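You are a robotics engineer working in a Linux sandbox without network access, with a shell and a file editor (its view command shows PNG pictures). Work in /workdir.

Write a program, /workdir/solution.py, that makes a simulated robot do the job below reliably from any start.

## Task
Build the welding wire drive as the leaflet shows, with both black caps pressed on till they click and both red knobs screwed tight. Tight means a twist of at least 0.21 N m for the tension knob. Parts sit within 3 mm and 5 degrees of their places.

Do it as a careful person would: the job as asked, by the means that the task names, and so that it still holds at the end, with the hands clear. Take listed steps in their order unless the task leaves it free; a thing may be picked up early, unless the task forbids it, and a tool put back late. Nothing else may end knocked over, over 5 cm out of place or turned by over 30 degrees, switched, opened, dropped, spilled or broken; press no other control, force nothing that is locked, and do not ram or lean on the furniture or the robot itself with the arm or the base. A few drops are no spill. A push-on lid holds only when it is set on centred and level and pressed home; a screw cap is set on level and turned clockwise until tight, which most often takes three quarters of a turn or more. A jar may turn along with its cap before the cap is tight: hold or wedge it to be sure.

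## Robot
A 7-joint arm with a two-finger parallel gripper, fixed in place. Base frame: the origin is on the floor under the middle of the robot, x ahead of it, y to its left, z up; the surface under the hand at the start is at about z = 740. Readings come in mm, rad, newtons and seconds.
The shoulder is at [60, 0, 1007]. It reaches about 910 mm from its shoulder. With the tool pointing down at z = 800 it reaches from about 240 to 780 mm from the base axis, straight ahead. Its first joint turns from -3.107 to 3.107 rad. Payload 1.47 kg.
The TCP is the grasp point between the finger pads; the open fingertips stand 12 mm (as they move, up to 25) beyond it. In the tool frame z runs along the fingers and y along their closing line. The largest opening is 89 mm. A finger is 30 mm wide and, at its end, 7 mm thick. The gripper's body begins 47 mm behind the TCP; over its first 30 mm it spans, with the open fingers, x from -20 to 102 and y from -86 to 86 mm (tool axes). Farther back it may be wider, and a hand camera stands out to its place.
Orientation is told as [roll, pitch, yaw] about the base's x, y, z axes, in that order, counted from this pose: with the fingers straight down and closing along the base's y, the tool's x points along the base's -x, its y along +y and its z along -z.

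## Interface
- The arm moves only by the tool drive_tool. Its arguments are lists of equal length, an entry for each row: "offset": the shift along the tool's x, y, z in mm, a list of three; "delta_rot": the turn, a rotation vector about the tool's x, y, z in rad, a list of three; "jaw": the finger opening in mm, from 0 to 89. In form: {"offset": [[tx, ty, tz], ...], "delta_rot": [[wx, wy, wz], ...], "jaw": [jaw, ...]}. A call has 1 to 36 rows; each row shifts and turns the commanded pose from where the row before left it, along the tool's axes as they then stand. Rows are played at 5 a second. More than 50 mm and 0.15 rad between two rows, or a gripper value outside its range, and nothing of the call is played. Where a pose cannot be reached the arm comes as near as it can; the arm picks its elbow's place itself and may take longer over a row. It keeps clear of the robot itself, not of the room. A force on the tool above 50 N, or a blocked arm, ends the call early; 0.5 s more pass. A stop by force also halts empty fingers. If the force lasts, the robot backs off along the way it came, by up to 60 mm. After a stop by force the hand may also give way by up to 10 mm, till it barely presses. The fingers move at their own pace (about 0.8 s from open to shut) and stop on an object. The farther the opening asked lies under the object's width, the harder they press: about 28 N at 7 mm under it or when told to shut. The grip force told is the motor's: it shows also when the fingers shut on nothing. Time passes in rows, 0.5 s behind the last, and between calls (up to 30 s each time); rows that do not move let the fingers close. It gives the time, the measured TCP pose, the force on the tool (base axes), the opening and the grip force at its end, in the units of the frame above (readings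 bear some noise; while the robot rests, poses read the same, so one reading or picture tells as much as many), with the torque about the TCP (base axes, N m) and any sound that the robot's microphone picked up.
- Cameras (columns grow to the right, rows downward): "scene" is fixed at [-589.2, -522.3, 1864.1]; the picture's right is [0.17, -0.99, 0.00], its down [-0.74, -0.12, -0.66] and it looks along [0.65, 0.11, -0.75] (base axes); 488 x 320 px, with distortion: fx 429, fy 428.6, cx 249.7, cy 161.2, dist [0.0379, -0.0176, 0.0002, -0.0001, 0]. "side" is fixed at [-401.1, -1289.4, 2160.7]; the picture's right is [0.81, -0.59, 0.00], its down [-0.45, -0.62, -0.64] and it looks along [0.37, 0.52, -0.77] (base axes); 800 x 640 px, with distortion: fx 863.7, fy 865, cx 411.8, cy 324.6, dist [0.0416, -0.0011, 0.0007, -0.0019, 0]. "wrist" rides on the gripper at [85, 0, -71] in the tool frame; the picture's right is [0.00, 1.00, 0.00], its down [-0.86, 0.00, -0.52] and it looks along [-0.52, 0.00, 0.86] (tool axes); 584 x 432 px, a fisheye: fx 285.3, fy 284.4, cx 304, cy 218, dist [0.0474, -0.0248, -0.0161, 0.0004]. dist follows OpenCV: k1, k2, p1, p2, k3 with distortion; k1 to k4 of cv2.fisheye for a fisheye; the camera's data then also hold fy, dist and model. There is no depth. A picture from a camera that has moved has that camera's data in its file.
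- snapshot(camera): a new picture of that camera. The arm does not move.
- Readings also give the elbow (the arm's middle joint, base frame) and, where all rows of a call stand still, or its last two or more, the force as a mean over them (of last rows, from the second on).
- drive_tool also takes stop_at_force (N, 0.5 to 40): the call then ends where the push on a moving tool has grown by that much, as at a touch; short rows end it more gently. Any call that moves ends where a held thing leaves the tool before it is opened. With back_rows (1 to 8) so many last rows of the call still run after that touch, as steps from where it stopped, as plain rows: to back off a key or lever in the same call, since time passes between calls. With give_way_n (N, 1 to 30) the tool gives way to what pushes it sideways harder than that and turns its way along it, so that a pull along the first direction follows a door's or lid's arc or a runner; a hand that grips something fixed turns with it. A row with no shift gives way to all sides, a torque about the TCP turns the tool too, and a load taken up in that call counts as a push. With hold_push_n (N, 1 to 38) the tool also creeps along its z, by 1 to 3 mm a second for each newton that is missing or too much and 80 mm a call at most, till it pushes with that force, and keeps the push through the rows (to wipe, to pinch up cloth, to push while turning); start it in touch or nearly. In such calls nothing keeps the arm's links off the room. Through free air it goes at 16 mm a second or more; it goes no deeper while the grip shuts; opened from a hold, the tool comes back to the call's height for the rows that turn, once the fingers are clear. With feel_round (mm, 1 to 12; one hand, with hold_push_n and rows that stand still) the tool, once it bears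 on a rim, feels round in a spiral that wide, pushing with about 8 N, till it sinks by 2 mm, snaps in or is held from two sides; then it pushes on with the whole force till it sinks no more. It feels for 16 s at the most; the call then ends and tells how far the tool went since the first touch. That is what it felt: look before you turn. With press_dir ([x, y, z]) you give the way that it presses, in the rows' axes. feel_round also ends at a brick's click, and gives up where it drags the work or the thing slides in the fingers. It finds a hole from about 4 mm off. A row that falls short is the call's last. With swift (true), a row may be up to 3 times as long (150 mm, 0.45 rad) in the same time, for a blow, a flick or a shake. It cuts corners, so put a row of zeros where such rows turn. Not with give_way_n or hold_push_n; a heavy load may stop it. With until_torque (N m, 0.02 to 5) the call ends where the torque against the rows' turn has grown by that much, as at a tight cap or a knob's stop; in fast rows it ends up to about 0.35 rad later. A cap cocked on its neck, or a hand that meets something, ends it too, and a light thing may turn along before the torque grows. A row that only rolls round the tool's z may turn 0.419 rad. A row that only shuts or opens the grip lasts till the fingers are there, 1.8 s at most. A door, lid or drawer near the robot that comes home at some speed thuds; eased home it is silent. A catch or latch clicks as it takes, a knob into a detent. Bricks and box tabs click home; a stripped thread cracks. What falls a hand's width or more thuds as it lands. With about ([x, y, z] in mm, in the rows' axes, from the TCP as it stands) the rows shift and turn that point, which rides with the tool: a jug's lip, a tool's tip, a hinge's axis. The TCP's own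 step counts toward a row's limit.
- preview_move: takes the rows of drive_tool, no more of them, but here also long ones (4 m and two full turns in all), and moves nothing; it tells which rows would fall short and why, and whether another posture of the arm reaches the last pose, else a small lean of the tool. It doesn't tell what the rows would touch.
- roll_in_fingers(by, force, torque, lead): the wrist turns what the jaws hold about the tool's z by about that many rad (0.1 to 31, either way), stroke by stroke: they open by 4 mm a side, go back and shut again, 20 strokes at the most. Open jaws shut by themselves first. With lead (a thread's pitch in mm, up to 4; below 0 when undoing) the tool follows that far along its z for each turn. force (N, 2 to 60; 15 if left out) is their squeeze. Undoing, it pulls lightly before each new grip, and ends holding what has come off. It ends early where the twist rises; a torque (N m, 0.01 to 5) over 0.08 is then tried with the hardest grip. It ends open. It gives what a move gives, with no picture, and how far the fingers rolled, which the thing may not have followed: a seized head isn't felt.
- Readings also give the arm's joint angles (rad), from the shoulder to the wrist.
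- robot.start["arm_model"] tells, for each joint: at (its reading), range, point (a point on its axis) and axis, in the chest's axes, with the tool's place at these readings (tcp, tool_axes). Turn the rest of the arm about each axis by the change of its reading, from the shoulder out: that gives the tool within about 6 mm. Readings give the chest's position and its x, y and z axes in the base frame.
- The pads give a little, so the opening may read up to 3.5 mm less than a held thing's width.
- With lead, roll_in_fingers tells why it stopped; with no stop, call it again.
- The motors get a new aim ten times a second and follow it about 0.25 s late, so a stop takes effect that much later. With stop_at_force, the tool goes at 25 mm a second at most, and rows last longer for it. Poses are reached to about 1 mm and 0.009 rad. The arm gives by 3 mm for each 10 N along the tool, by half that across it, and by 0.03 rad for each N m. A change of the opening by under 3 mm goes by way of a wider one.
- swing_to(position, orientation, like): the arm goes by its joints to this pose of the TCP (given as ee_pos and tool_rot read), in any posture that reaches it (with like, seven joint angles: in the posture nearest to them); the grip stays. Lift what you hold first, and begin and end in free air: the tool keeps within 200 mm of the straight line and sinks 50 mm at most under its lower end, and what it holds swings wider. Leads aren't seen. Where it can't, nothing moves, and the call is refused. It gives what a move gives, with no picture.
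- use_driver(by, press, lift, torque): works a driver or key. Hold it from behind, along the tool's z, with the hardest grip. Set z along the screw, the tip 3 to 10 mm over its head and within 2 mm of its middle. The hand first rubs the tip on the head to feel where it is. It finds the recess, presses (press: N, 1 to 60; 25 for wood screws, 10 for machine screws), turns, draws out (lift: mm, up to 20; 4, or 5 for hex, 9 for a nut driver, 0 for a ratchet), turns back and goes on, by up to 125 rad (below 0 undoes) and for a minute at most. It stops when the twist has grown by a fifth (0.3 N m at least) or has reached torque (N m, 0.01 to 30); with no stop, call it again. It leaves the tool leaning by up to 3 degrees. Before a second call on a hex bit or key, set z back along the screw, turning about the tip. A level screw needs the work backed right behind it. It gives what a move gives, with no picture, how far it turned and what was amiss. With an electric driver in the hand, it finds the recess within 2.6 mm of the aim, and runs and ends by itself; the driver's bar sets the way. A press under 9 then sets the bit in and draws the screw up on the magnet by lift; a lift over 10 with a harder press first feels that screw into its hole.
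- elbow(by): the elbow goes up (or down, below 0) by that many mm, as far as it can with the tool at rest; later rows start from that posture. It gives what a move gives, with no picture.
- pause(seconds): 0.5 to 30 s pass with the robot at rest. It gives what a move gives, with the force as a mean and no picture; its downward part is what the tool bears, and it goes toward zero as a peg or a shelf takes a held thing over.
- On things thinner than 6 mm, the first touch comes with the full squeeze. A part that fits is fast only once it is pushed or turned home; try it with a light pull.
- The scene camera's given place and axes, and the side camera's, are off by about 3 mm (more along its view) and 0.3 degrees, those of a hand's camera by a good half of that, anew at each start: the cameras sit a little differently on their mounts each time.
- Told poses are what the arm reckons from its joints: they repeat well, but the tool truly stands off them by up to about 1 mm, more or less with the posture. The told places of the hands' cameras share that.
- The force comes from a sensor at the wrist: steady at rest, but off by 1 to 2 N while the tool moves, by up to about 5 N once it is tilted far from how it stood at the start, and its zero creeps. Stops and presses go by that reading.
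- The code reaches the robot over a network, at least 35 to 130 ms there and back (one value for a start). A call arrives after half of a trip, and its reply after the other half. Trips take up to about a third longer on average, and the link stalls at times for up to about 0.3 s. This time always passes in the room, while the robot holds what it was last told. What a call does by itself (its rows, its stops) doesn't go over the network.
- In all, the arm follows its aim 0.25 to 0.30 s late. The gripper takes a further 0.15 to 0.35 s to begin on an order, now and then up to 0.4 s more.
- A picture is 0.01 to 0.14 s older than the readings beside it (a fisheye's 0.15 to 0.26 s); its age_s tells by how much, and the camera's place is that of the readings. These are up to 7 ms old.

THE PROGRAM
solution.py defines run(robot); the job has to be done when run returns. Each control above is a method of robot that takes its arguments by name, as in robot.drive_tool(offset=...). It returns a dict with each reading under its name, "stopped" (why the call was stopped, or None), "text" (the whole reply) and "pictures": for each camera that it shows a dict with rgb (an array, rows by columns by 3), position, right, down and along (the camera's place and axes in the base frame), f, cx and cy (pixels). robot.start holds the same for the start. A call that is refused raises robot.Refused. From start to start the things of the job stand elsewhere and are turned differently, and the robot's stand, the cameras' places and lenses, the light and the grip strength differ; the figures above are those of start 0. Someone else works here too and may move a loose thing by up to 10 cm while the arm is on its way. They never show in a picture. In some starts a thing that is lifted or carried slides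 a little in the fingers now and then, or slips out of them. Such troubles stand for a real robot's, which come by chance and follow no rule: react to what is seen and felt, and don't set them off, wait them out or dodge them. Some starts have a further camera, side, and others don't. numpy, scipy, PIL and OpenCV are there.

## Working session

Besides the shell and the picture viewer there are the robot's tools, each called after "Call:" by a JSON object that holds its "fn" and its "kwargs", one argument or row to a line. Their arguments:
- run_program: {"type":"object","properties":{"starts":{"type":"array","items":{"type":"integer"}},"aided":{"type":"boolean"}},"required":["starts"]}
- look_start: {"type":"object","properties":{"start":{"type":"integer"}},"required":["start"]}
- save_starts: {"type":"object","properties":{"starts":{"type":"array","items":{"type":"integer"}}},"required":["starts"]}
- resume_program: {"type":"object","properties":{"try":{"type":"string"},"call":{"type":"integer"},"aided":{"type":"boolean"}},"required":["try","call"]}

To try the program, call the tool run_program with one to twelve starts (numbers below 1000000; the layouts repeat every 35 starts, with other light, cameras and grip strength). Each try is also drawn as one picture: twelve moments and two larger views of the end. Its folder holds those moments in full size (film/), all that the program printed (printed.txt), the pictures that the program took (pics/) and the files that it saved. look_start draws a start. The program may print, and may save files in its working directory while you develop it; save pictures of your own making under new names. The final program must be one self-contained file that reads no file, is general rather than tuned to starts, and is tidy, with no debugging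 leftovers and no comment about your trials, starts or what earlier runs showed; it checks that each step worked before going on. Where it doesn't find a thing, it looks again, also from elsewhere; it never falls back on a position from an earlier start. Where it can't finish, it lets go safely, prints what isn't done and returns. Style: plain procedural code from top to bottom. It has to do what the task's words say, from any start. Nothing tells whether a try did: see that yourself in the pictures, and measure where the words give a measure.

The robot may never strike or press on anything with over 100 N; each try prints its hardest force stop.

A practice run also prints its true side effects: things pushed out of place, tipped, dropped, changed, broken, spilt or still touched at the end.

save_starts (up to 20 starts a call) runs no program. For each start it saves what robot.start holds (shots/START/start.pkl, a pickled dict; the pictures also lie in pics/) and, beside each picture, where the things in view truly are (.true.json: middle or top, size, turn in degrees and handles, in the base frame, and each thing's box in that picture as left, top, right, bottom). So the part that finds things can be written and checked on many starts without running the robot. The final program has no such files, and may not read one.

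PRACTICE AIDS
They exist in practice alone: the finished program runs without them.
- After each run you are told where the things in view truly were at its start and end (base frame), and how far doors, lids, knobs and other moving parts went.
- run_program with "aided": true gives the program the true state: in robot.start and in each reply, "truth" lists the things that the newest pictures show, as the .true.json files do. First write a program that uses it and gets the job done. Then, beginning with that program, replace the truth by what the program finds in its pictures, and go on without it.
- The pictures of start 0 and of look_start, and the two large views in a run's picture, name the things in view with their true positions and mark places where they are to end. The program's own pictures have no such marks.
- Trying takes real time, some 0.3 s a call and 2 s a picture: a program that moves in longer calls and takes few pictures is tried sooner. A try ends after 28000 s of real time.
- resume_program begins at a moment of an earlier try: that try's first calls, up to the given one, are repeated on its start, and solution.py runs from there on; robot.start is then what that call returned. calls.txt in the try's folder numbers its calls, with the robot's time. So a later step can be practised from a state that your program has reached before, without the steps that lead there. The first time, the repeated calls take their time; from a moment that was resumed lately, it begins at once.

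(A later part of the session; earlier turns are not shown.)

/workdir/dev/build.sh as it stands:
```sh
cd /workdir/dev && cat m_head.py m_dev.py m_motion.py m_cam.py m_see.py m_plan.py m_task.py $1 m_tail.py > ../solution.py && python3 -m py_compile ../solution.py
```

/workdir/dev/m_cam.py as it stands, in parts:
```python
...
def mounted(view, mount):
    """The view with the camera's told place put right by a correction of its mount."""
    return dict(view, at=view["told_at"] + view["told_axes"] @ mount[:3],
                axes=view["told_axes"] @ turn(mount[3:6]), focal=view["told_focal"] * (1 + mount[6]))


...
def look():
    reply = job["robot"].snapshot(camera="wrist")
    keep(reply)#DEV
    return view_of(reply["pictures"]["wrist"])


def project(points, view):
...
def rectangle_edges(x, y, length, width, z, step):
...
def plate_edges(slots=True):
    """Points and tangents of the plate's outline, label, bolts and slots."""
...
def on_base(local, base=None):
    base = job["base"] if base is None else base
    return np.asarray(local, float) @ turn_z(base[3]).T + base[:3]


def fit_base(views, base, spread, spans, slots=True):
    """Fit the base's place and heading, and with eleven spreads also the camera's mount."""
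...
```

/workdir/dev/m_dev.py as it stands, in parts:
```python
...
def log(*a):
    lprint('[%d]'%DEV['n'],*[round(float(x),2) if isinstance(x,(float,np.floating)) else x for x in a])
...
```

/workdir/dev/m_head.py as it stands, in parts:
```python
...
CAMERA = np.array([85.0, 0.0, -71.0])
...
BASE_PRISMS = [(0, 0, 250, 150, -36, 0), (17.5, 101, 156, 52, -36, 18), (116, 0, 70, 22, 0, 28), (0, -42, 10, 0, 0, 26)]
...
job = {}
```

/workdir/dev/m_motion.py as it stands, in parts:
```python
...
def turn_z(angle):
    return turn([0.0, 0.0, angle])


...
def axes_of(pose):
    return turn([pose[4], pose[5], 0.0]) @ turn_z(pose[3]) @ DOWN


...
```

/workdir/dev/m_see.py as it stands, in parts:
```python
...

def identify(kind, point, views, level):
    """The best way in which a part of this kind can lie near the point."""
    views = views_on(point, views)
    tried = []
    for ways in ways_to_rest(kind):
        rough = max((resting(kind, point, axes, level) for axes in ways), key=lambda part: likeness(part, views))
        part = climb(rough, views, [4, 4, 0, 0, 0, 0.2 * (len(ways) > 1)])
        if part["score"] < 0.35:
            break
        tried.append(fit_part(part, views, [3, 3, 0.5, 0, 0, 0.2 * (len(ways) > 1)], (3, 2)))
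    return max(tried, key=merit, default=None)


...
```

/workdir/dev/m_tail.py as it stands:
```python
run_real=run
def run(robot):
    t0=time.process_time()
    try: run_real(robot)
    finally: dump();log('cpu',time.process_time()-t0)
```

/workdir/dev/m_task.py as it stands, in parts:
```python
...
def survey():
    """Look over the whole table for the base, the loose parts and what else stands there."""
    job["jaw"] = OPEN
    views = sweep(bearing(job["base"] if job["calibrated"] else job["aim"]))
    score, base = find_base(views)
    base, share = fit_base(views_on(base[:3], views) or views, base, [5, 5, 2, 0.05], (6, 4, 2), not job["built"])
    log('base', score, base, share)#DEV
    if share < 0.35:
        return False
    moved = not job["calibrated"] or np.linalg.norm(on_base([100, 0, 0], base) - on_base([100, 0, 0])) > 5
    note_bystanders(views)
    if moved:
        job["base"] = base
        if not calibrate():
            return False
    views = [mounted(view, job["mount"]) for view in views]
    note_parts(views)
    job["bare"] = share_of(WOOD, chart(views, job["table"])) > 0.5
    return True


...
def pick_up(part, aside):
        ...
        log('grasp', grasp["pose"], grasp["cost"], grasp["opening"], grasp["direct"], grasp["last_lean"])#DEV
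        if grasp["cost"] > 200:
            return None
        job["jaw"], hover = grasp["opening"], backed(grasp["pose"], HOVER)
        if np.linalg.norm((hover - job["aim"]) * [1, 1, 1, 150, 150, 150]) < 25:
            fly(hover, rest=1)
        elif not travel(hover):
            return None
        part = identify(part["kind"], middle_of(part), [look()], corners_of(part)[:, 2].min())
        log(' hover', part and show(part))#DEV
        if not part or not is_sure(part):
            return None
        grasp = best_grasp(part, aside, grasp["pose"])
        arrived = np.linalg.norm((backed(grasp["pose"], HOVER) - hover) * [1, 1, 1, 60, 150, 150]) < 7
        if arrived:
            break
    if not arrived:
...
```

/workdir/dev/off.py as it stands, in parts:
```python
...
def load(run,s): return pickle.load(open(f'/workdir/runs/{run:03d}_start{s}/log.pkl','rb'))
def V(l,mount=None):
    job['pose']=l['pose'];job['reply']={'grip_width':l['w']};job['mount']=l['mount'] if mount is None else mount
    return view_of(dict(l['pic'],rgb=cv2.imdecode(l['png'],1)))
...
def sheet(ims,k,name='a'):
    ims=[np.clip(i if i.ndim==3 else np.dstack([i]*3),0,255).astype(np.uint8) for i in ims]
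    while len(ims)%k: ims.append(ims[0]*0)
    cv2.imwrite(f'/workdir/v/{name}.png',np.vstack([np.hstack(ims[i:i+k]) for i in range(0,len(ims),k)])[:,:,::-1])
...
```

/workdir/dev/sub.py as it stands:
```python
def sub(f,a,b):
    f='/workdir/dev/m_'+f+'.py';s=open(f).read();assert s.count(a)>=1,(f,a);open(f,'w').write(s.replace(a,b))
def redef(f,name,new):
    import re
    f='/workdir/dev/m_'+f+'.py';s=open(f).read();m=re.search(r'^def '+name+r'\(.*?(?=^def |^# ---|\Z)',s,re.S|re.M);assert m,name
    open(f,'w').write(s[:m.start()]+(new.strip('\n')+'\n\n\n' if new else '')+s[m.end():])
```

View /workdir/v/a.png

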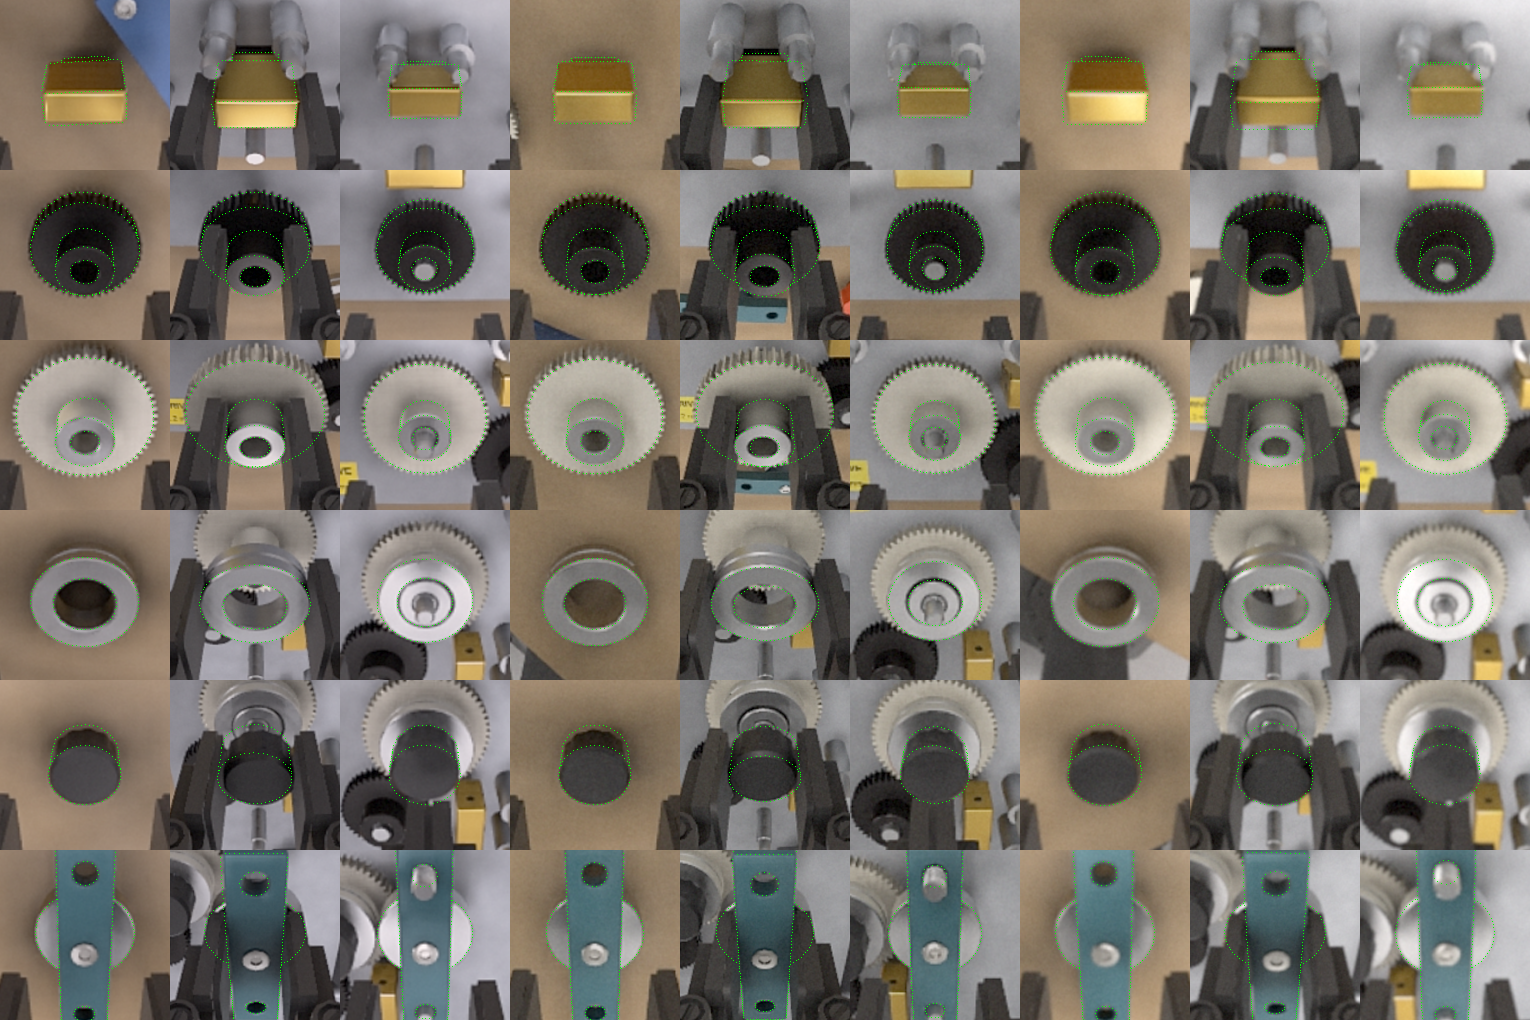

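```bash
cd /workdir && python3 - <<'E'
exec(open('dev/sub.py').read())
sub('see','def identify(','''def without_base(view):
    """The view with the base blanked out, so that its fittings aren't taken for loose parts."""
    free = view["free"].copy()
    for x, y, length, width, bottom, top in BASE_PRISMS:
        rim = np.vstack([rectangle_edges(x, y, length + 3, (width or length) + 3, z, 10) for z in (bottom, top)])
        pixels = project(on_base(rim[:, :3]), view)
        cv2.fillConvexPoly(free, cv2.convexHull(np.round(pixels).astype(np.int32)), 0)
    return dict(view, free=free, colours=view["colours"] * free)


def identify(''')
sub('task','views = [mounted(view, job["mount"]) for view in views]','views = [without_base(mounted(view, job["mount"])) for view in views]')
sub('task','[look()], corners','[without_base(look())], corners')
E
sh dev/build.sh
```

```text
(no output)
```

Call:
{"fn": "run_program", "kwargs": {
  "starts": [11,24,33,16],
  "aided": true
}}

```text
start 11: the program ran to its end; ended at 711 s after 245 calls; force stops 0; side effects: none; picture: runs/011_start11/film.png
truly, at the start (base frame, mm): wire drive base middle [365.0, 421.0, 783.0], turned -51.0 degrees; drive pinion middle [124.0, 425.0, 752.0], turned -110.0 degrees; wire guide middle [239.0, 651.0, 755.0], turned -129.0 degrees; roll gear middle [53.0, 669.0, 752.0], turned 71.0 degrees; feed roll middle [55.0, 479.0, 747.0], turned 116.0 degrees; pressure arm middle [703.0, 152.0, 752.0], turned 34.0 degrees; wire guide middle [127.0, 585.0, 757.0], turned -170.0 degrees; roll gear middle [-36.0, 570.0, 752.0], turned -71.0 degrees; feed roll middle [260.0, 266.0, 747.0], turned 134.0 degrees; pressure arm middle [516.0, 150.0, 752.0], turned 117.0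 degrees; roll cap middle [453.0, 103.0, 748.0], turned 53.0 degrees; tension knob middle [396.0, 200.0, 752.0], turned -138.0 degrees; roll cap middle [607.0, 83.0, 748.0], turned -125.0 degrees; tension knob middle [634.0, 235.0, 752.0], turned -59.0 degrees
truly, at the end (base frame, mm): wire drive base middle [365.0, 421.0, 783.0], turned -50.0 degrees; drive pinion middle [305.0, 387.0, 788.0], turned -135.0 degrees; wire guide middle [337.0, 413.0, 784.0], turned -50.0 degrees; roll gear middle [292.0, 435.0, 788.0], turned 59.0 degrees; feed roll middle [350.0, 366.0, 793.0], turned 76.0 degrees; pressure arm middle [324.0, 461.0, 800.0], turned 130.0 degrees; wire guide middle [273.0, 490.0, 784.0], turned 130.0 degrees; roll gear middle [350.0, 366.0, 788.0], turned -117.0 degrees; feed roll middle [292.0, 436.0, 793.0], turned 98.0 degrees; pressure arm middle [382.0, 392.0, 800.0], turned -50.0 degrees; roll cap middle [350.0, 366.0, 810.0], turned 90.0 degrees; tension knob middle [304.0, 486.0, 824.0], turned -131.0 degrees; roll cap middle [293.0, 435.0, 810.0], turned -72.0 degrees; tension knob middle [402.0, 367.0, 824.0], turned -75.0 degrees; leaflet middle [501.0, 637.0, 873.0], turned -51.0 degrees
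built 13

start 24: the program ran to its end; ended at 689 s after 236 calls; force stops 0; side effects: none; picture: runs/011_start24/film.png
truly, at the start (base frame, mm): wire drive base middle [304.0, -371.0, 783.0], turned -129.0 degrees; drive pinion middle [419.0, -156.0, 752.0], turned -138.0 degrees; wire guide middle [496.0, -28.0, 757.0], turned 91.0 degrees; roll gear middle [385.0, -88.0, 752.0], turned 57.0 degrees; feed roll middle [493.0, 83.0, 747.0], turned 148.0 degrees; pressure arm middle [77.0, -338.0, 752.0], turned -122.0 degrees; wire guide middle [516.0, -306.0, 747.0], turned 50.0 degrees; roll gear middle [272.0, -165.0, 752.0], turned -96.0 degrees; feed roll middle [606.0, -310.0, 747.0], turned 69.0 degrees; pressure arm middle [179.0, -252.0, 752.0], turned -98.0 degrees; roll cap middle [-90.0, -543.0, 748.0], turned -142.0 degrees; tension knob middle [151.0, -560.0, 752.0], turned -103.0 degrees; roll cap middle [109.0, -521.0, 748.0], turned -35.0 degrees; tension knob middle [84.0, -571.0, 752.0], turned 117.0 degrees; leaflet middle [402.0, -625.0, 873.0], turned -133.0 degrees
truly, at the end (base frame, mm): wire drive base middle [304.0, -371.0, 783.0], turned -129.0 degrees; drive pinion middle [259.0, -317.0, 788.0], turned -172.0 degrees; wire guide middle [355.0, -267.0, 784.0], turned 51.0 degrees; roll gear middle [247.0, -366.0, 788.0], turned -5.0 degrees; feed roll middle [304.0, -297.0, 793.0], turned 86.0 degrees; pressure arm middle [279.0, -392.0, 800.0], turned -130.0 degrees; wire guide middle [292.0, -344.0, 784.0], turned 50.0 degrees; roll gear middle [304.0, -297.0, 788.0], turned -108.0 degrees; feed roll middle [247.0, -366.0, 793.0], turned 85.0 degrees; pressure arm middle [336.0, -323.0, 800.0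], turned -129.0 degrees; roll cap middle [304.0, -296.0, 811.0], turned -88.0 degrees; tension knob middle [356.0, -298.0, 824.0], turned -91.0 degrees; roll cap middle [247.0, -366.0, 811.0], turned -14.0 degrees; tension knob middle [259.0, -417.0, 824.0], turned 126.0 degrees; leaflet middle [402.0, -625.0, 873.0], turned -133.0 degrees
built 13

start 33: the program ran to its end; ended at 689 s after 239 calls; force stops 0; side effects: none; picture: runs/011_start33/film.png
truly, at the start (base frame, mm): wire drive base middle [650.0, 65.0, 783.0], turned -94.0 degrees; drive pinion middle [494.0, 367.0, 752.0], turned -56.0 degrees; wire guide middle [432.0, 424.0, 757.0], turned 33.0 degrees; roll gear middle [474.0, 143.0, 752.0], turned -144.0 degrees; feed roll middle [402.0, 242.0, 747.0], turned -59.0 degrees; pressure arm middle [578.0, -253.0, 752.0], turned 64.0 degrees; wire guide middle [482.0, 281.0, 757.0], turned -20.0 degrees; roll gear middle [770.0, 508.0, 752.0], turned 153.0 degrees; feed roll middle [554.0, 256.0, 747.0], turned 25.0 degrees; pressure arm middle [459.0, -41.0, 752.0], turned 48.0 degrees; roll cap middle [592.0, -134.0, 748.0], turned -90.0 degrees; tension knob middle [743.0, -251.0, 752.0], turned 146.0 degrees; roll cap middle [447.0, -293.0, 748.0], turned -66.0 degrees; tension knob middle [466.0, -182.0, 752.0], turned -114.0 degrees
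truly, at the end (base frame, mm): wire drive base middle [650.0, 65.0, 783.0], turned -94.0 degrees; drive pinion middle [583.0, 82.0, 788.0], turned -88.0 degrees; wire guide middle [631.0, 179.0, 784.0], turned -93.0 degrees; roll gear middle [608.0, 126.0, 788.0], turned -123.0 degrees; feed roll middle [602.0, 36.0, 793.0], turned -77.0 degrees; pressure arm middle [642.0, 33.0, 800.0], turned -93.0 degrees; wire guide middle [624.0, 79.0, 784.0], turned -93.0 degrees; roll gear middle [602.0, 36.0, 788.0], turned 120.0 degrees; feed roll middle [608.0, 126.0, 793.0], turned -63.0 degrees; pressure arm middle [648.0, 123.0, 800.0], turned 86.0 degrees; roll cap middle [601.0, 36.0, 811.0], turned -25.0 degrees; tension knob middle [650.0, 155.0, 824.0], turned 152.0 degrees; roll cap middle [607.0, 126.0, 810.0], turned -16.0 degrees; tension knob middle [640.0, 1.0, 824.0], turned -112.0 degrees
built 13

start 16: the program ran to its end; ended at 775 s after 298 calls; force stops 0; side effects: none; picture: runs/011_start16/film.png
truly, at the start (base frame, mm): wire drive base middle [595.0, 217.0, 783.0], turned -32.0 degrees; drive pinion middle [386.0, 180.0, 752.0], turned -155.0 degrees; wire guide middle [326.0, 292.0, 757.0], turned -47.0 degrees; roll gear middle [486.0, 640.0, 752.0], turned -122.0 degrees; feed roll middle [380.0, 331.0, 747.0], turned -26.0 degrees; pressure arm middle [517.0, 28.0, 752.0], turned -37.0 degrees; wire guide middle [473.0, 508.0, 757.0], turned 42.0 degrees; roll gear middle [187.0, 442.0, 752.0], turned -162.0 degrees; feed roll middle [284.0, 394.0, 747.0], turned 60.0 degrees; pressure arm middle [716.0, -43.0, 752.0], turned -127.0 degrees; roll cap middle [883.0, -49.0, 748.0], turned 38.0 degrees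; tension knob middle [874.0, 190.0, 752.0], turned 27.0 degrees; roll cap middle [731.0, -109.0, 748.0], turned -147.0 degrees; tension knob middle [671.0, 7.0, 752.0], turned -16.0 degrees; leaflet middle [739.0, 489.0, 873.0], turned -50.0 degrees
truly, at the end (base frame, mm): wire drive base middle [595.0, 217.0, 783.0], turned -32.0 degrees; drive pinion middle [548.0, 165.0, 788.0], turned -168.0 degrees; wire guide middle [485.0, 254.0, 784.0], turned -32.0 degrees; roll gear middle [598.0, 160.0, 788.0], turned -176.0 degrees; feed roll middle [598.0, 160.0, 793.0], turned -87.0 degrees; pressure arm middle [620.0, 195.0, 800.0], turned -32.0 degrees; wire guide middle [571.0, 201.0, 784.0], turned -32.0 degrees; roll gear middle [522.0, 207.0, 788.0], turned 148.0 degrees; feed roll middle [522.0, 208.0, 793.0], turned 24.0 degrees; pressure arm middle [543.0, 243.0, 800.0], turned 148.0 degrees; roll cap middle [521.0, 207.0, 810.0], turned 141.0 degrees; tension knob middle [516.0, 259.0, 824.0], turned 46.0 degrees; roll cap middle [598.0, 160.0, 810.0], turned -119.0 degrees; tension knob middle [647.0, 178.0, 824.0], turned -23.0 degrees
built 13
```

```bash
cd /workdir; for s in 11 24 33 16; do echo == $s; grep -E "calib|missing|FELT|BLOCKED|EMPTY|DROPPED|cpu|leaflet|holder|PIC|route [2-9]" runs/011_start$s/log.txt | grep -v "^   \." | cut -c1-150; grep -E "=====" runs/011_start$s/log.txt | grep -v " 0$" | cut -c1-80; done; awk '/===== \(.roll cap/{c++} c==2' runs/011_start24/log.txt | grep -v err | sed -n '9,24p' | cut -c1-260;  awk '/===== \(.tension/{c++} c==2' runs/011_start24/log.txt | grep -v err | sed -n '9,24p' | cut -c1-400
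```

```text
== 11
[22] holder 0.89 [194.04 592.15 756.     5.52]
[22] leaflet 0.94 [422.46 583.86 740.     5.38]
[30] calib [338.   414.3  775.12   5.4 ] [ 1.71 -0.03  1.93] [1.21 0.25 1.54 1.1 ] 0.97
[30] missing []
[106]  FELT [-1.09 -1.35 -1.16]
[146]  FELT [-0.83  0.26 -1.09]
[160]  FELT [-0.65  1.65  0.68]
[193]  FELT [-0.2  -1.02 -0.87]
[207]  FELT [-0.82 -1.51 -0.7 ]
[221]  FELT [-1.75 -0.66 -1.57]
[245] cpu 18.66
[41] ===== ('wire guide', (0.0, 0.0, -9.5), 9.5) 1
[56] ===== ('wire guide', (0.0, 0.0, -9.5), 9.5) 2
== 24
[26] holder 0.87 [ 523.36 -194.79  756.      0.77]
[26] leaflet 0.97 [ 333.7  -561.32  740.      3.98]
[34] calib [ 293.1  -346.06  774.83    4.02] [ 0.6   0.9  -2.82] [-2.45  2.85  2.75  0.46] 0.92
[34] missing []
[56]  FELT [ 1.81 -0.64  1.15]
[83]  FELT [-0.74 -0.75 -1.46]
[110]  FELT [-1.54  0.53 -0.38]
[124]  FELT [-0.13 -0.97 -0.51]
[138]  FELT [ 0.39  0.35 -1.52]
[152]  FELT [-0.63  0.65 -0.71]
[185]  FELT [-1.02  0.9  -1.07]
[199]  FELT [-0.55  0.6  -0.99]
[236] cpu 18.52
[45] ===== ('wire guide', (0.0, 0.0, -9.5), 9.5) 1
== 33
[18] holder 0.9 [653.9  330.37 756.     1.54]
[18] leaflet 0.97 [844.63  96.11 740.     4.54]
[26] calib [625.73  78.57 774.9    4.65] [ 0.3  -0.51  2.06] [0.24 1.68 2.46 0.01] 0.81
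[26] missing []
[78]  FELT [-0.71  0.88 -0.26]
[116]  FELT [ 1.36  1.4  -1.26]
[130]  FELT [ 2.06  2.04 -0.7 ]
[160]  FELT [2.4  1.32 1.25]
[190]  FELT [-0.98  0.13 -0.05]
[231]  FELT [ 0.89  1.61 -0.53]
[239] cpu 16.35
[92] ===== ('roll gear', (45.0, -20.45, 0.0), 36.0) 1
[204] ===== ('tension knob', (-77.0, 20.5, 36.0), 14.0) 1
== 16
[22] holder 0.89 [404.31 451.56 756.     5.52]
[22] leaflet 0.93 [670.45 420.47 740.     5.45]
[30] calib [568.79 201.61 775.36   5.73] [ 0.71  0.36 -0.74] [-2.81  5.62  1.32  0.16] 0.95
[30] missing []
[41]  FELT [2.46 1.3  0.35]
[50] EMPTY
[68] holder 0.91 [402.23 449.4  755.36   5.52]
[68] leaflet 0.94 [660.02 430.72 739.36   5.38]
[68] missing []
[105]  FELT [-0.64 -0.87 -0.14]
[126] DROPPED
[142] holder 0.91 [402.23 449.4  755.36   5.52]
[142] leaflet 0.94 [658.17 433.08 739.36   5.38]
[142] missing []
[166]  FELT [ 1.73 -0.69 -0.67]
[220]  FELT [-1.1  -0.64 -1.34]
[237]  FELT [ 1.6  -0.94  1.73]
[298] cpu 35.78
[52] ===== ('wire guide', (-99.9, 0.0, -9.5), 9.5) 1
[119] ===== ('roll gear', (45.0, -20.45, 0.0), 36.0) 1
[126] ===== ('roll gear', (45.0, -20.45, 0.0), 36.0) 2
[193] ===== ('roll cap', (-45.0, -20.45, 25.5), 10.5) 1
[264] ===== ('tension knob', (-77.0, 20.5, 36.0), 14.0) 1
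   . 164 277.9 fly<pick_up<build_step [109.8, -524.2, 808.0] F [0.7, -0.3, 0.1] T [0.04, 0.11, 0.0] w 26.9 27.7 q [-0.7, 0.6, -0.8, 2.0, 0.5, 0.8, -0.4]
[164] route 1 39.03
   . 165 280.7 fly<travel<fit_on [249.6, -367.4, 853.3] F [0.7, -0.1, 0.0] T [0.01, 0.11, -0.01] w 26.9 28.5 q [-0.2, -0.0, -0.9, 2.4, -0.0, 0.7, 0.0]
[166]  base [-0.32 -0.64 -0.   -0.  ] 0.84
[166]  held [-0.29  0.05 -0.  ] 0.14 roll cap [ 249.5 -367.2  833.1] up [0. 0. 1.] sc 0.78 sh 0.61 TRUE [-1.5  2.2  0.9] tilt 0
   . 167 281.9 fly<fit_on<build_step [248.4, -368.5, 843.7] F [1.0, 0.2, -0.1] T [-0.04, 0.15, 0.0] w 26.9 28.2 q [-0.2, 0.0, -0.9, 2.4, 0.0, 0.7, -0.0]
   . 168 283.4 lower_onto<fit_on [248.9, -369.0, 828.9] F [1.7, -1.4, -2.5] T [-0.07, 0.1, 0.01] w 26.9 27.3 q [-0.2, 0.1, -0.9, 2.4, 0.1, 0.7, -0.1] heard: snap stopped in row 1: touch
[168]  over seat [ 0.65 -0.85  0.2 ]
   . 169 284.6 press_cap<fit_on [249.0, -369.4, 828.4] F [1.2, -0.7, 0.1] T [0.03, 0.15, -0.01] w 26.9 28.0 q [-0.2, 0.1, -0.9, 2.4, 0.1, 0.7, -0.1] heard: pop stopped in row 1: touch
   . 170 285.6 press_cap<fit_on<build_step [248.9, -369.2, 828.6] F [1.8, -2.3, -0.7] T [-0.05, 0.05, -0.01] w 26.9 28.3 q [-0.2, 0.1, -0.9, 2.4, 0.1, 0.7, -0.1]
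   . 171 286.5 press_cap<fit_on [248.9, -369.2, 828.6] F [1.8, -2.3, -0.6] T [-0.05, 0.07, -0.02] w 26.9 27.7 q [-0.2, 0.1, -0.9, 2.4, 0.1, 0.7, -0.1]
   . 172 287.7 set_jaw<let_go<fit_on [248.3, -368.2, 828.3] F [0.7, -0.3, -0.1] T [0.04, 0.09, -0.02] w 34.7 0.0 q [-0.2, 0.1, -0.9, 2.4, 0.1, 0.7, -0.1]
   . 173 288.9 fly<let_go<fit_on [248.5, -368.0, 870.5] F [0.8, 0.0, -0.3] T [-0.01, 0.1, -0.01] w 34.7 0.0 q [-0.2, -0.1, -0.9, 2.4, -0.1, 0.8, 0.1]
[174]  base [ 0.29  0.12  0.05 -0.  ] 0.89
[174]  placed [-0.07  0.03  0.03] 0.35 roll cap [ 248.3 -367.8  808.5] up [-0. -0.  1.] sc 0.57 sh 0.72 TRUE [-1.3  1.8  2.5] tilt 0
[174] ===== ('pressure arm', (-45.0, 20.5, 11.5), 23.0) 0
   . 224 518.6 fly<pick_up<build_step [85.8, -573.7, 815.1] F [0.8, 0.5, -0.4] T [-0.08, 0.12, -0.01] w 29.6 27.5 q [-1.0, 0.6, -0.6, 1.8, 0.5, 0.9, -0.3]
[224] route 1 39.33
   . 225 521.5 fly<travel<fit_on [260.5, -418.2, 873.5] F [0.4, 0.3, -0.4] T [-0.06, 0.07, 0.0] w 29.6 27.8 q [-0.5, 0.1, -0.6, 2.2, 0.1, 0.8, -0.1]
[226]  base [ 0.35 -0.82 -0.02  0.  ] 0.88
[226]  held [0.05 0.01 0.08] -0.67 tension knob [ 260.4 -417.9  850.7] up [ 0. -0.  1.] sc 0.94 sh 0.54 TRUE [-0.4  1.9  1.3] tilt 0
   . 227 522.8 fly<fit_on<build_step [260.4, -418.8, 863.2] F [0.6, 0.5, -0.2] T [-0.08, 0.09, -0.01] w 29.6 27.6 q [-0.5, 0.1, -0.6, 2.2, 0.1, 0.8, -0.1]
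   . 228 524.1 lower_onto<fit_on [259.8, -418.4, 852.5] F [0.5, 0.4, 0.5] T [-0.02, 0.07, -0.01] w 29.6 27.7 q [-0.5, 0.2, -0.6, 2.2, 0.1, 0.8, -0.1] stopped in row 1: touch
[228]  over seat [-0.46  0.22 -0.96]
   . 229 587.3 screw_knob<fit_on<build_step [259.1, -417.3, 850.9] F [0.6, 0.4, 0.2] T [-0.07, 0.09, -0.01] w 44.9 0.1 q [-0.1, 0.3, -1.1, 2.2, 0.4, 0.8, 3.1] fingers rolled: 19.024 strokes: 7
   . 230 649.9 screw_knob<fit_on<build_step [259.5, -417.5, 850.0] F [0.4, 0.4, -0.1] T [-0.06, 0.07, 0.0] w 44.9 0.0 q [-0.0, 0.3, -1.1, 2.2, 0.4, 0.8, 3.1] fingers rolled: 15.708 strokes: 6
   . 231 684.5 screw_knob<fit_on<build_step [259.2, -416.8, 850.1] F [0.4, 0.6, -0.3] T [-0.1, 0.07, -0.01] w 44.5 0.1 q [-0.4, 0.2, -0.7, 2.3, 0.1, 0.7, 0.5] fingers rolled: 3.421 strokes: 4 stopped: the twist at the wrist rose to the torque asked for
   . 232 685.3 set_jaw<let_go<fit_on [259.2, -416.8, 850.1] F [0.2, 0.6, -0.3] T [-0.11, 0.05, -0.01] w 44.5 0.1 q [-0.4, 0.2, -0.7, 2.3, 0.1, 0.7, 0.5]
   . 233 686.5 fly<let_go<fit_on [258.9, -415.8, 892.1] F [0.5, 0.5, -0.4] T [-0.08, 0.07, -0.01] w 44.5 0.1 q [-0.4, 0.1, -0.7, 2.2, 0.0, 0.9, 0.6]
[234]  base [-0.5  -0.32  0.05 -0.  ] 0.93
[234]  placed [-0.05 -0.02 -0.17] 0.44 tension knob [ 259.7 -418.8  822.5] up [ 0. -0.  1.] sc 0.95 sh 0.62 TRUE [-0.7  1.8  1.5] tilt 0
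[234] route 1 35.35
```

View /workdir/runs/011_start24/film.png

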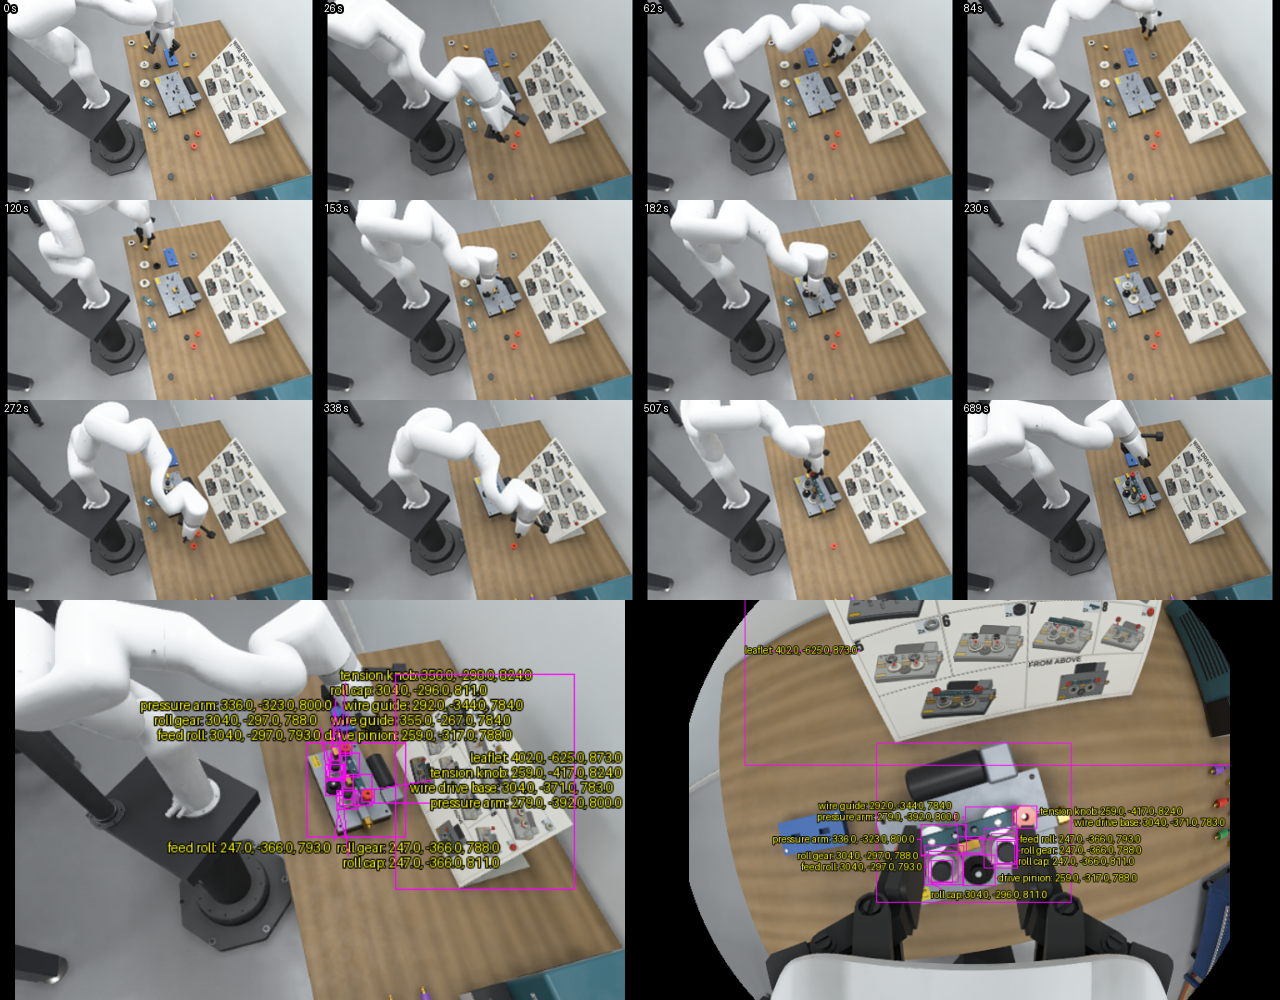

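```bash
cd /workdir && for s in 11 24 33 16; do echo == $s; grep -E "heard|press_cap<fit_on \[|placed.*roll cap" runs/011_start$s/log.txt | sed -E 's/ T \[[^]]*\]//; s/ q \[[^]]*\]//; s/ up \[[^]]*\]//' | cut -c1-170; done; echo; grep -E "^   \. (4[6-9]|5[0-2]|12[2-6]) |^\[(4[5-9]|5[0-2]|12[1-6])\]" runs/011_start16/log.txt | grep -v -E "err|route" | sed -E 's/ T \[[^]]*\]//; s/ q \[[^]]*\]//' | cut -c1-250; grep -E "found (wire|roll gear)" runs/011_start16/log.txt
```

```text
== 11
   . 160 245.9 lower_onto<fit_on<build_step [293.3, 437.0, 828.8] F [0.3, 1.4, 0.7] w 26.8 28.4 the tool went since the first touch: [-0.4, 1.4, -9.4] heard: snap stopped
   . 161 247.2 press_cap<fit_on [293.7, 437.6, 827.4] F [1.2, 2.6, -1.3] w 26.8 27.7 stopped in row 1: touch
   . 163 249.1 press_cap<fit_on [293.7, 437.6, 827.4] F [1.2, 3.0, -2.1] w 26.8 28.2
[166]  placed [ 0.1  -0.16 -1.34] 0.77 roll cap [293.7 435.6 807.4] sc 0.57 sh 0.79 TRUE [-0.7 -0.6  2.6] tilt 0
   . 177 268.6 press_cap<fit_on [351.0, 367.5, 828.4] F [-1.1, 3.4, 0.8] w 26.8 27.9 heard: snap stopped in row 1: touch
   . 179 270.4 press_cap<fit_on [351.0, 367.5, 828.4] F [-1.3, 3.3, 0.6] w 26.8 28.1
[182]  placed [ 0.03 -0.07 -1.49] 0.6 roll cap [350.9 366.  807.5] sc 0.56 sh 0.80 TRUE [-0.9 -0.   2.5] tilt 0
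== 24
   . 152 263.3 lower_onto<fit_on<build_step [306.5, -298.9, 827.7] F [0.5, -0.1, 1.2] w 26.9 27.7 the tool went since the first touch: [-1.5, 1.5, -9.0] heard: snap stopp
   . 153 264.5 press_cap<fit_on [306.6, -299.0, 827.5] F [1.1, -0.4, -0.1] w 26.9 28.5 heard: pop stopped in row 1: touch
   . 155 266.3 press_cap<fit_on [306.6, -299.0, 827.6] F [1.0, -0.3, -0.3] w 26.9 26.8
[158]  placed [-0.18 -0.08  0.08] 0.05 roll cap [ 305.4 -297.9  808.5] sc 0.70 sh 0.78 TRUE [-1.4  1.9  2.5] tilt 0
   . 168 283.4 lower_onto<fit_on [248.9, -369.0, 828.9] F [1.7, -1.4, -2.5] w 26.9 27.3 heard: snap stopped in row 1: touch
   . 169 284.6 press_cap<fit_on [249.0, -369.4, 828.4] F [1.2, -0.7, 0.1] w 26.9 28.0 heard: pop stopped in row 1: touch
   . 171 286.5 press_cap<fit_on [248.9, -369.2, 828.6] F [1.8, -2.3, -0.6] w 26.9 27.7
[174]  placed [-0.07  0.03  0.03] 0.35 roll cap [ 248.3 -367.8  808.5] sc 0.57 sh 0.72 TRUE [-1.3  1.8  2.5] tilt 0
== 33
   . 144 234.8 press_cap<fit_on [608.9, 126.0, 827.2] F [5.6, 1.0, -2.1] w 26.8 28.2 heard: snap stopped in row 1: touch
   . 146 236.6 press_cap<fit_on [609.0, 126.1, 827.2] F [6.4, 1.7, -2.8] w 26.8 27.6
[149]  placed [-0.06  0.02 -1.99] 0.2 roll cap [607.7 125.2 806.4] sc 0.51 sh 0.72 TRUE [-0.7  0.8  3.6] tilt 0
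   . 160 257.3 lower_onto<fit_on<build_step [602.7, 36.0, 829.5] F [0.2, 0.3, 1.9] w 26.8 28.1 the tool went since the first touch: [2.1, 1.3, -10.1] heard: snap stopped 
   . 161 258.5 press_cap<fit_on [603.2, 36.0, 829.3] F [1.5, 1.0, 0.4] w 26.8 27.7 heard: pop stopped in row 1: touch
   . 163 260.3 press_cap<fit_on [603.2, 36.0, 829.3] F [2.0, 1.0, 0.3] w 26.8 28.4
[166]  placed [-0.08  0.12 -0.2 ] 0.21 roll cap [601.7  34.5 808.4] sc 0.48 sh 0.78 TRUE [-0.7  1.5  2.6] tilt 0
== 16
   . 126 196.5 fly<travel<fit_on [559.2, 368.2, 889.6] F [2.2, -1.7, 0.5] w 9.2 0.0 heard: thud stopped in row 9: the held thing left the tool; the commanded pose is now 
   . 204 328.9 press_cap<fit_on [520.8, 207.3, 827.9] F [2.0, 0.2, -1.3] w 26.8 28.1 heard: snap stopped in row 1: touch
   . 206 330.7 press_cap<fit_on [520.8, 207.3, 827.9] F [3.3, 0.2, -1.0] w 26.8 27.8
[209]  placed [ 0.07 -0.14 -1.35] 0.61 roll cap [519.6 207.8 807.6] sc 0.67 sh 0.80 TRUE [ 1.4 -0.8  2.4] tilt 0
   . 221 352.6 press_cap<fit_on [597.6, 160.4, 826.9] F [0.5, -0.2, 0.9] w 26.8 28.0 heard: snap stopped in row 1: touch
   . 223 354.4 press_cap<fit_on [597.6, 160.4, 826.9] F [0.8, 0.0, -0.1] w 26.8 28.1
[226]  placed [-0.12  0.04 -0.82] 1.02 roll cap [596.2 160.6 808.1] sc 0.53 sh 0.78 TRUE [ 1.8 -0.6  1.9] tilt 0

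[46]  hover wire guide [324.3 292.2 756.1] up [ 0. -0.  1.] sc 0.95 sh 0.75 TRUE [ 1.7 -0.2  0.9] tilt 0
   . 47 76.4 fly<pick_up<build_step [320.5, 289.3, 814.9] F [0.4, -0.4, -0.1] w 44.4 0.0
   . 48 78.4 pick_up<build_step [320.8, 289.3, 784.9] F [0.2, -0.1, -0.1] w 44.4 0.0
   . 49 79.8 set_jaw<pick_up<build_step [320.7, 289.3, 785.0] F [0.3, -0.1, -0.1] w 30.0 27.8
   . 50 80.9 fly<pick_up<build_step [320.2, 288.6, 827.4] F [0.3, -0.4, -0.3] w 18.4 0.0
[50] EMPTY
   . 51 82.3 set_jaw<let_go<pick_up [320.6, 289.1, 827.4] F [0.3, -0.3, -0.4] w 44.4 0.0
   . 52 83.5 fly<let_go<pick_up [320.6, 289.1, 869.2] F [0.3, -0.1, -0.2] w 44.4 0.0
[52] ===== ('wire guide', (-99.9, 0.0, -9.5), 9.5) 1
[121]  hover roll gear [458.6 549.5 752. ] up [ 0. -0.  1.] sc 0.97 sh 0.71 TRUE [ 2.4 -0.5  0. ] tilt 0
   . 122 189.6 fly<pick_up<build_step [458.9, 549.5, 807.9] F [0.1, -0.3, 0.6] w 35.6 0.0
   . 123 191.6 pick_up<build_step [458.5, 549.5, 777.0] F [0.1, 0.0, 0.0] w 35.6 0.2
   . 124 193.1 set_jaw<pick_up<build_step [458.4, 549.6, 777.0] F [0.4, 0.0, 0.2] w 21.2 28.3
   . 125 194.1 fly<pick_up<build_step [458.6, 549.4, 819.0] F [0.1, -0.3, -1.0] w 21.2 28.0
   . 126 196.5 fly<travel<fit_on [559.2, 368.2, 889.6] F [2.2, -1.7, 0.5] w 9.2 0.0 heard: thud stopped in row 9: the held thing left the tool; the commanded pose is now the measured one
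[126] DROPPED
[126] ===== ('roll gear', (45.0, -20.45, 0.0), 36.0) 2
[30]  found roll gear [484.4 640.7 752. ] up [0. 0. 1.] sc 0.97 sh 0.86 TRUE [ 1.6 -0.7  0. ] tilt 0
[30]  found roll gear [184.9 442.  751.6] up [0. 0. 1.] sc 0.98 sh 0.81 TRUE [2.1 0.  0.4] tilt 0
[30]  found wire guide [471.9 508.  756.1] up [0. 0. 1.] sc 0.87 sh 0.89 TRUE [ 1.1 -0.   0.9] tilt 0
[30]  found wire guide [324.7 293.  756. ] up [0. 0. 1.] sc 0.80 sh 0.74 TRUE [ 1.3 -1.   1. ] tilt 0
[68]  found roll gear [184.8 442.3 751.7] up [0. 0. 1.] sc 0.98 sh 0.88 TRUE [ 2.2 -0.3  0.3] tilt 0
[68]  found roll gear [484.6 640.9 751.8] up [-0. -0.  1.] sc 0.97 sh 0.83 TRUE [ 1.4 -0.9  0.2] tilt 0
[68]  found wire guide [326.1 290.7 756.1] up [0. 0. 1.] sc 0.83 sh 0.82 TRUE [ 1.9 -0.7  0.9] tilt 0
[142]  found roll gear [489.4 503.  751.3] up [-0.  0.  1.] sc 0.97 sh 0.86 TRUE [ 1.6 -1.   0.7] tilt 0
```

```bash
cd /workdir && cat > dev/ins.py <<'E'
import re,sys,glob,numpy as np
np.set_printoptions(precision=2,suppress=True,linewidth=200)
def vec(s): return np.array([float(x) for x in re.findall(r'-?\d+\.?\d*',s)])
R=[]
for f in sorted(glob.glob(f'/workdir/runs/{int(sys.argv[1]):03d}_*/log.txt')):
    cur=None
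    for l in open(f):
        if '=====' in l: kind=l.split("'")[1];cur=None
        if l.startswith('   .') and 'PIC' not in l:
            p=vec(re.search(r'\[(.*?)\]',l)[1])
            if 'lower_onto' not in l and cur is None: pre=p
            if 'set_jaw<let_go<fit_on' in l and cur: cur['rel']=p
        if 'over seat' in l and cur is None:
            g=p-vec(l.split('seat')[1]);cur=dict(kind=kind,goal=g,pre=pre,end=p,felt=0,f=f);R.append(cur)
        if 'FELT' in l: cur['felt']=1;cur['end']=p
def rt(r,k):
    d=r['goal'][:2]-[60,0];d/=np.linalg.norm(d);e=(r[k]-r['goal'])[:2];return np.array([e@d,d[0]*e[1]-d[1]*e[0]])
for felt in (0,1):
    S=[r for r in R if r['felt']==felt]
    if S:
        a=np.array([rt(r,'pre') for r in S]);b=np.array([rt(r,'end') for r in S]);print('felt',felt,len(S),'pre',a.mean(0),a.std(0),'end',b.mean(0),b.std(0))
for k in dict.fromkeys(r['kind'] for r in R):
    S=[r for r in R if r['kind']==k];b=np.array([rt(r,'end') for r in S]);print(k,sum(r['felt'] for r in S),len(S),b.mean(0),b.std(0))
E
python3 dev/ins.py 11; for s in 11 24 33 16; do grep -h " held " runs/011_start$s/log.txt; done | python3 -c "
import sys,re,numpy as np
np.set_printoptions(precision=2,suppress=True)
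R={}
for l in sys.stdin:
    m=re.search(r'held \[(.*?)\] (\S+) (\w+ \w+).*sc (\S+) sh (\S+)',l);R.setdefault(m[3],[]).append([float(x) for x in m[1].split()+[m[2],m[4],m[5]]])
for k in R: print(k,np.mean(R[k],0),np.std(R[k],0))
"; grep -h "  base " runs/011_start33/log.txt | cut -c1-40 | paste - - - -
```

```text
felt 0 27 pre [-0.06 -0.01] [0.32 0.35] end [0.35 0.17] [0.57 0.52]
felt 1 25 pre [ 0.13 -0.05] [0.45 0.49] end [0.07 0.2 ] [1.35 0.95]
wire guide 2 8 [1.13 0.22] [0.69 0.65]
drive pinion 1 4 [ 0.04 -0.1 ] [0.46 0.68]
roll gear 4 8 [-0.49 -0.03] [0.67 0.6 ]
feed roll 6 8 [0.74 0.26] [0.84 0.96]
roll cap 4 8 [0.73 0.39] [1.16 0.67]
pressure arm 6 8 [-0.51 -0.2 ] [0.9 0.6]
tension knob 2 8 [-0.2   0.59] [0.68 0.71]
[34]  base [-0.62 -0.76 -0.29 -0.  ] 0.6	[39]  base [0.42 1.08 0.23 0.  ] 0.95	[49]  base [-0.59 -0.34 -0.12  0.  ] 0.5	[54]  base [0.24 0.65 0.11 0.  ] 0.97
[62]  base [-0.43 -0.99 -0.19 -0.  ] 0.6	[67]  base [0.9  0.22 0.17 0.  ] 0.95	[75]  base [-0.53 -0.21 -0.12  0.  ] 0.8	[81]  base [0.51 0.66 0.19 0.  ] 0.84
[100]  base [-0.54  0.09 -0.31 -0.  ] 0.	[105]  base [ 0.37 -0.4   0.13 -0.  ] 0.	[113]  base [0.08 0.02 0.13 0.  ] 0.85	[119]  base [-0.04 -0.04  0.16 -0.  ] 0.
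[127]  base [-1.54 -0.45 -0.05 -0.  ] 0.	[133]  base [1.67 0.31 0.03 0.  ] 0.95	[141]  base [-1.41  0.29 -0.28 -0.  ] 0.	[149]  base [0.97 0.18 0.14 0.  ] 0.95
[157]  base [ 0.14 -0.58 -0.09 -0.  ] 0.	[166]  base [-0.2  -0.38  0.25  0.  ] 0.	[174]  base [-0.56  0.16 -0.08 -0.  ] 0.	[179]  base [1.6  0.72 0.1  0.  ] 0.91
[187]  base [-0.28 -0.01 -0.13 -0.  ] 0.	[193]  base [-0.35 -0.49  0.04 -0.  ] 0.	[212]  base [-0.07 -0.11 -0.   -0.  ] 0.	[220]  base [ 0.22  0.62  0.11 -0.  ] 0.
[228]  base [ 0.07 -1.03 -0.09 -0.  ] 0.	[237]  base [ 0.16  0.66 -0.   -0.  ] 0.		Traceback (most recent call last):
  File "<string>", line 6, in <module>
    m=re.search(r'held \[(.*?)\] (\S+) (\w+ \w+).*sc (\S+) sh (\S+)',l);R.setdefault(m[3],[]).append([float(x) for x in m[1].split()+[m[2],m[4],m[5]]])
                                                                                     ~^^^
TypeError: 'NoneType' object is not subscriptable
```

```bash
cd /workdir && cat > dev/a.py <<'E'
exec(open('dev/off.py').read())
for s in (11,24,33,16):
    L=load(11,s);E=[];B=[];prev=None
    for l in L:
        v=V(l);A=axes_of(l['pose']);E.append((v['told_at']-l['pose'][:3])@A-CAMERA)
        if l['tag']=='fit_on':
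            job['base']=l['base'];b,sh=fit_base([v],l['base'],[2,2,.01,.01],(6,3,2),False);b2,_=fit_base([v],l['base'],[2,2,3,.01],(6,3,2),False)
            c=np.r_[(l['pose'][:2]-b[:2])@turn_z(b[3])[:2,:2],0]
            if prev is not None and abs(prev[3]-l['n'])<12 and l['w']>prev[2]+5 and prev[4]==l['kind']: B.append([*((prev[0]-on_base(c,b))@A)[:2],*(prev[1]-on_base(c,b2))@A,prev[5],sh]);prev=None
            else: prev=(on_base(c,b),on_base(c,b2),l['w'],l['n'],l['kind'],sh)
    print(s,np.mean(E,0),np.std(E,0),len(B),np.mean(B,0),np.std(B,0))
print([l['pic'].get('age_s') for l in L[:8]])
L=load(11,33);ims=[]
for n in (49,127,141):
    l=[l for l in L if l['n']==n][0];v=V(l);b,sh=fit_base([v],l['base'],[2,2,.01,.01],(6,3,2),False);im=v['rgb'].astype(np.uint8).copy()
    for x,y in np.round(project(on_base(plate_edges(False)[:,:3],b),v)).astype(int): cv2.circle(im,(x,y),1,(0,255,0),-1)
    ims.append(im)
sheet(ims,3)
E
python3 dev/a.py
```

```text
11 [0.77 0.68 0.68] [0.59 0.63 0.27] 13 [0.36 0.8  0.32 0.8  0.11 0.9  0.96] [1.31 0.97 1.25 0.95 0.31 0.06 0.03]
24 [1.   0.44 0.73] [0.48 0.75 0.25] 13 [ 0.78 -0.17  0.78 -0.17  0.08  0.9   0.96] [0.95 1.36 0.91 1.29 0.24 0.06 0.03]
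33 [0.54 0.68 0.68] [0.63 0.52 0.21] 13 [0.56 1.32 0.33 0.79 1.04 0.7  0.9 ] [1.52 1.91 1.49 2.07 0.44 0.13 0.07]
16 [-1.17 -0.4   0.49] [0.49 0.72 0.36] 13 [-0.66 -0.44 -0.59 -0.38 -0.08  0.91  0.98] [1.25 0.87 1.3  0.88 0.31 0.07 0.01]
[0.205, 0.201, 0.2, 0.195, 0.191, 0.2, 0.199, 0.194]
```

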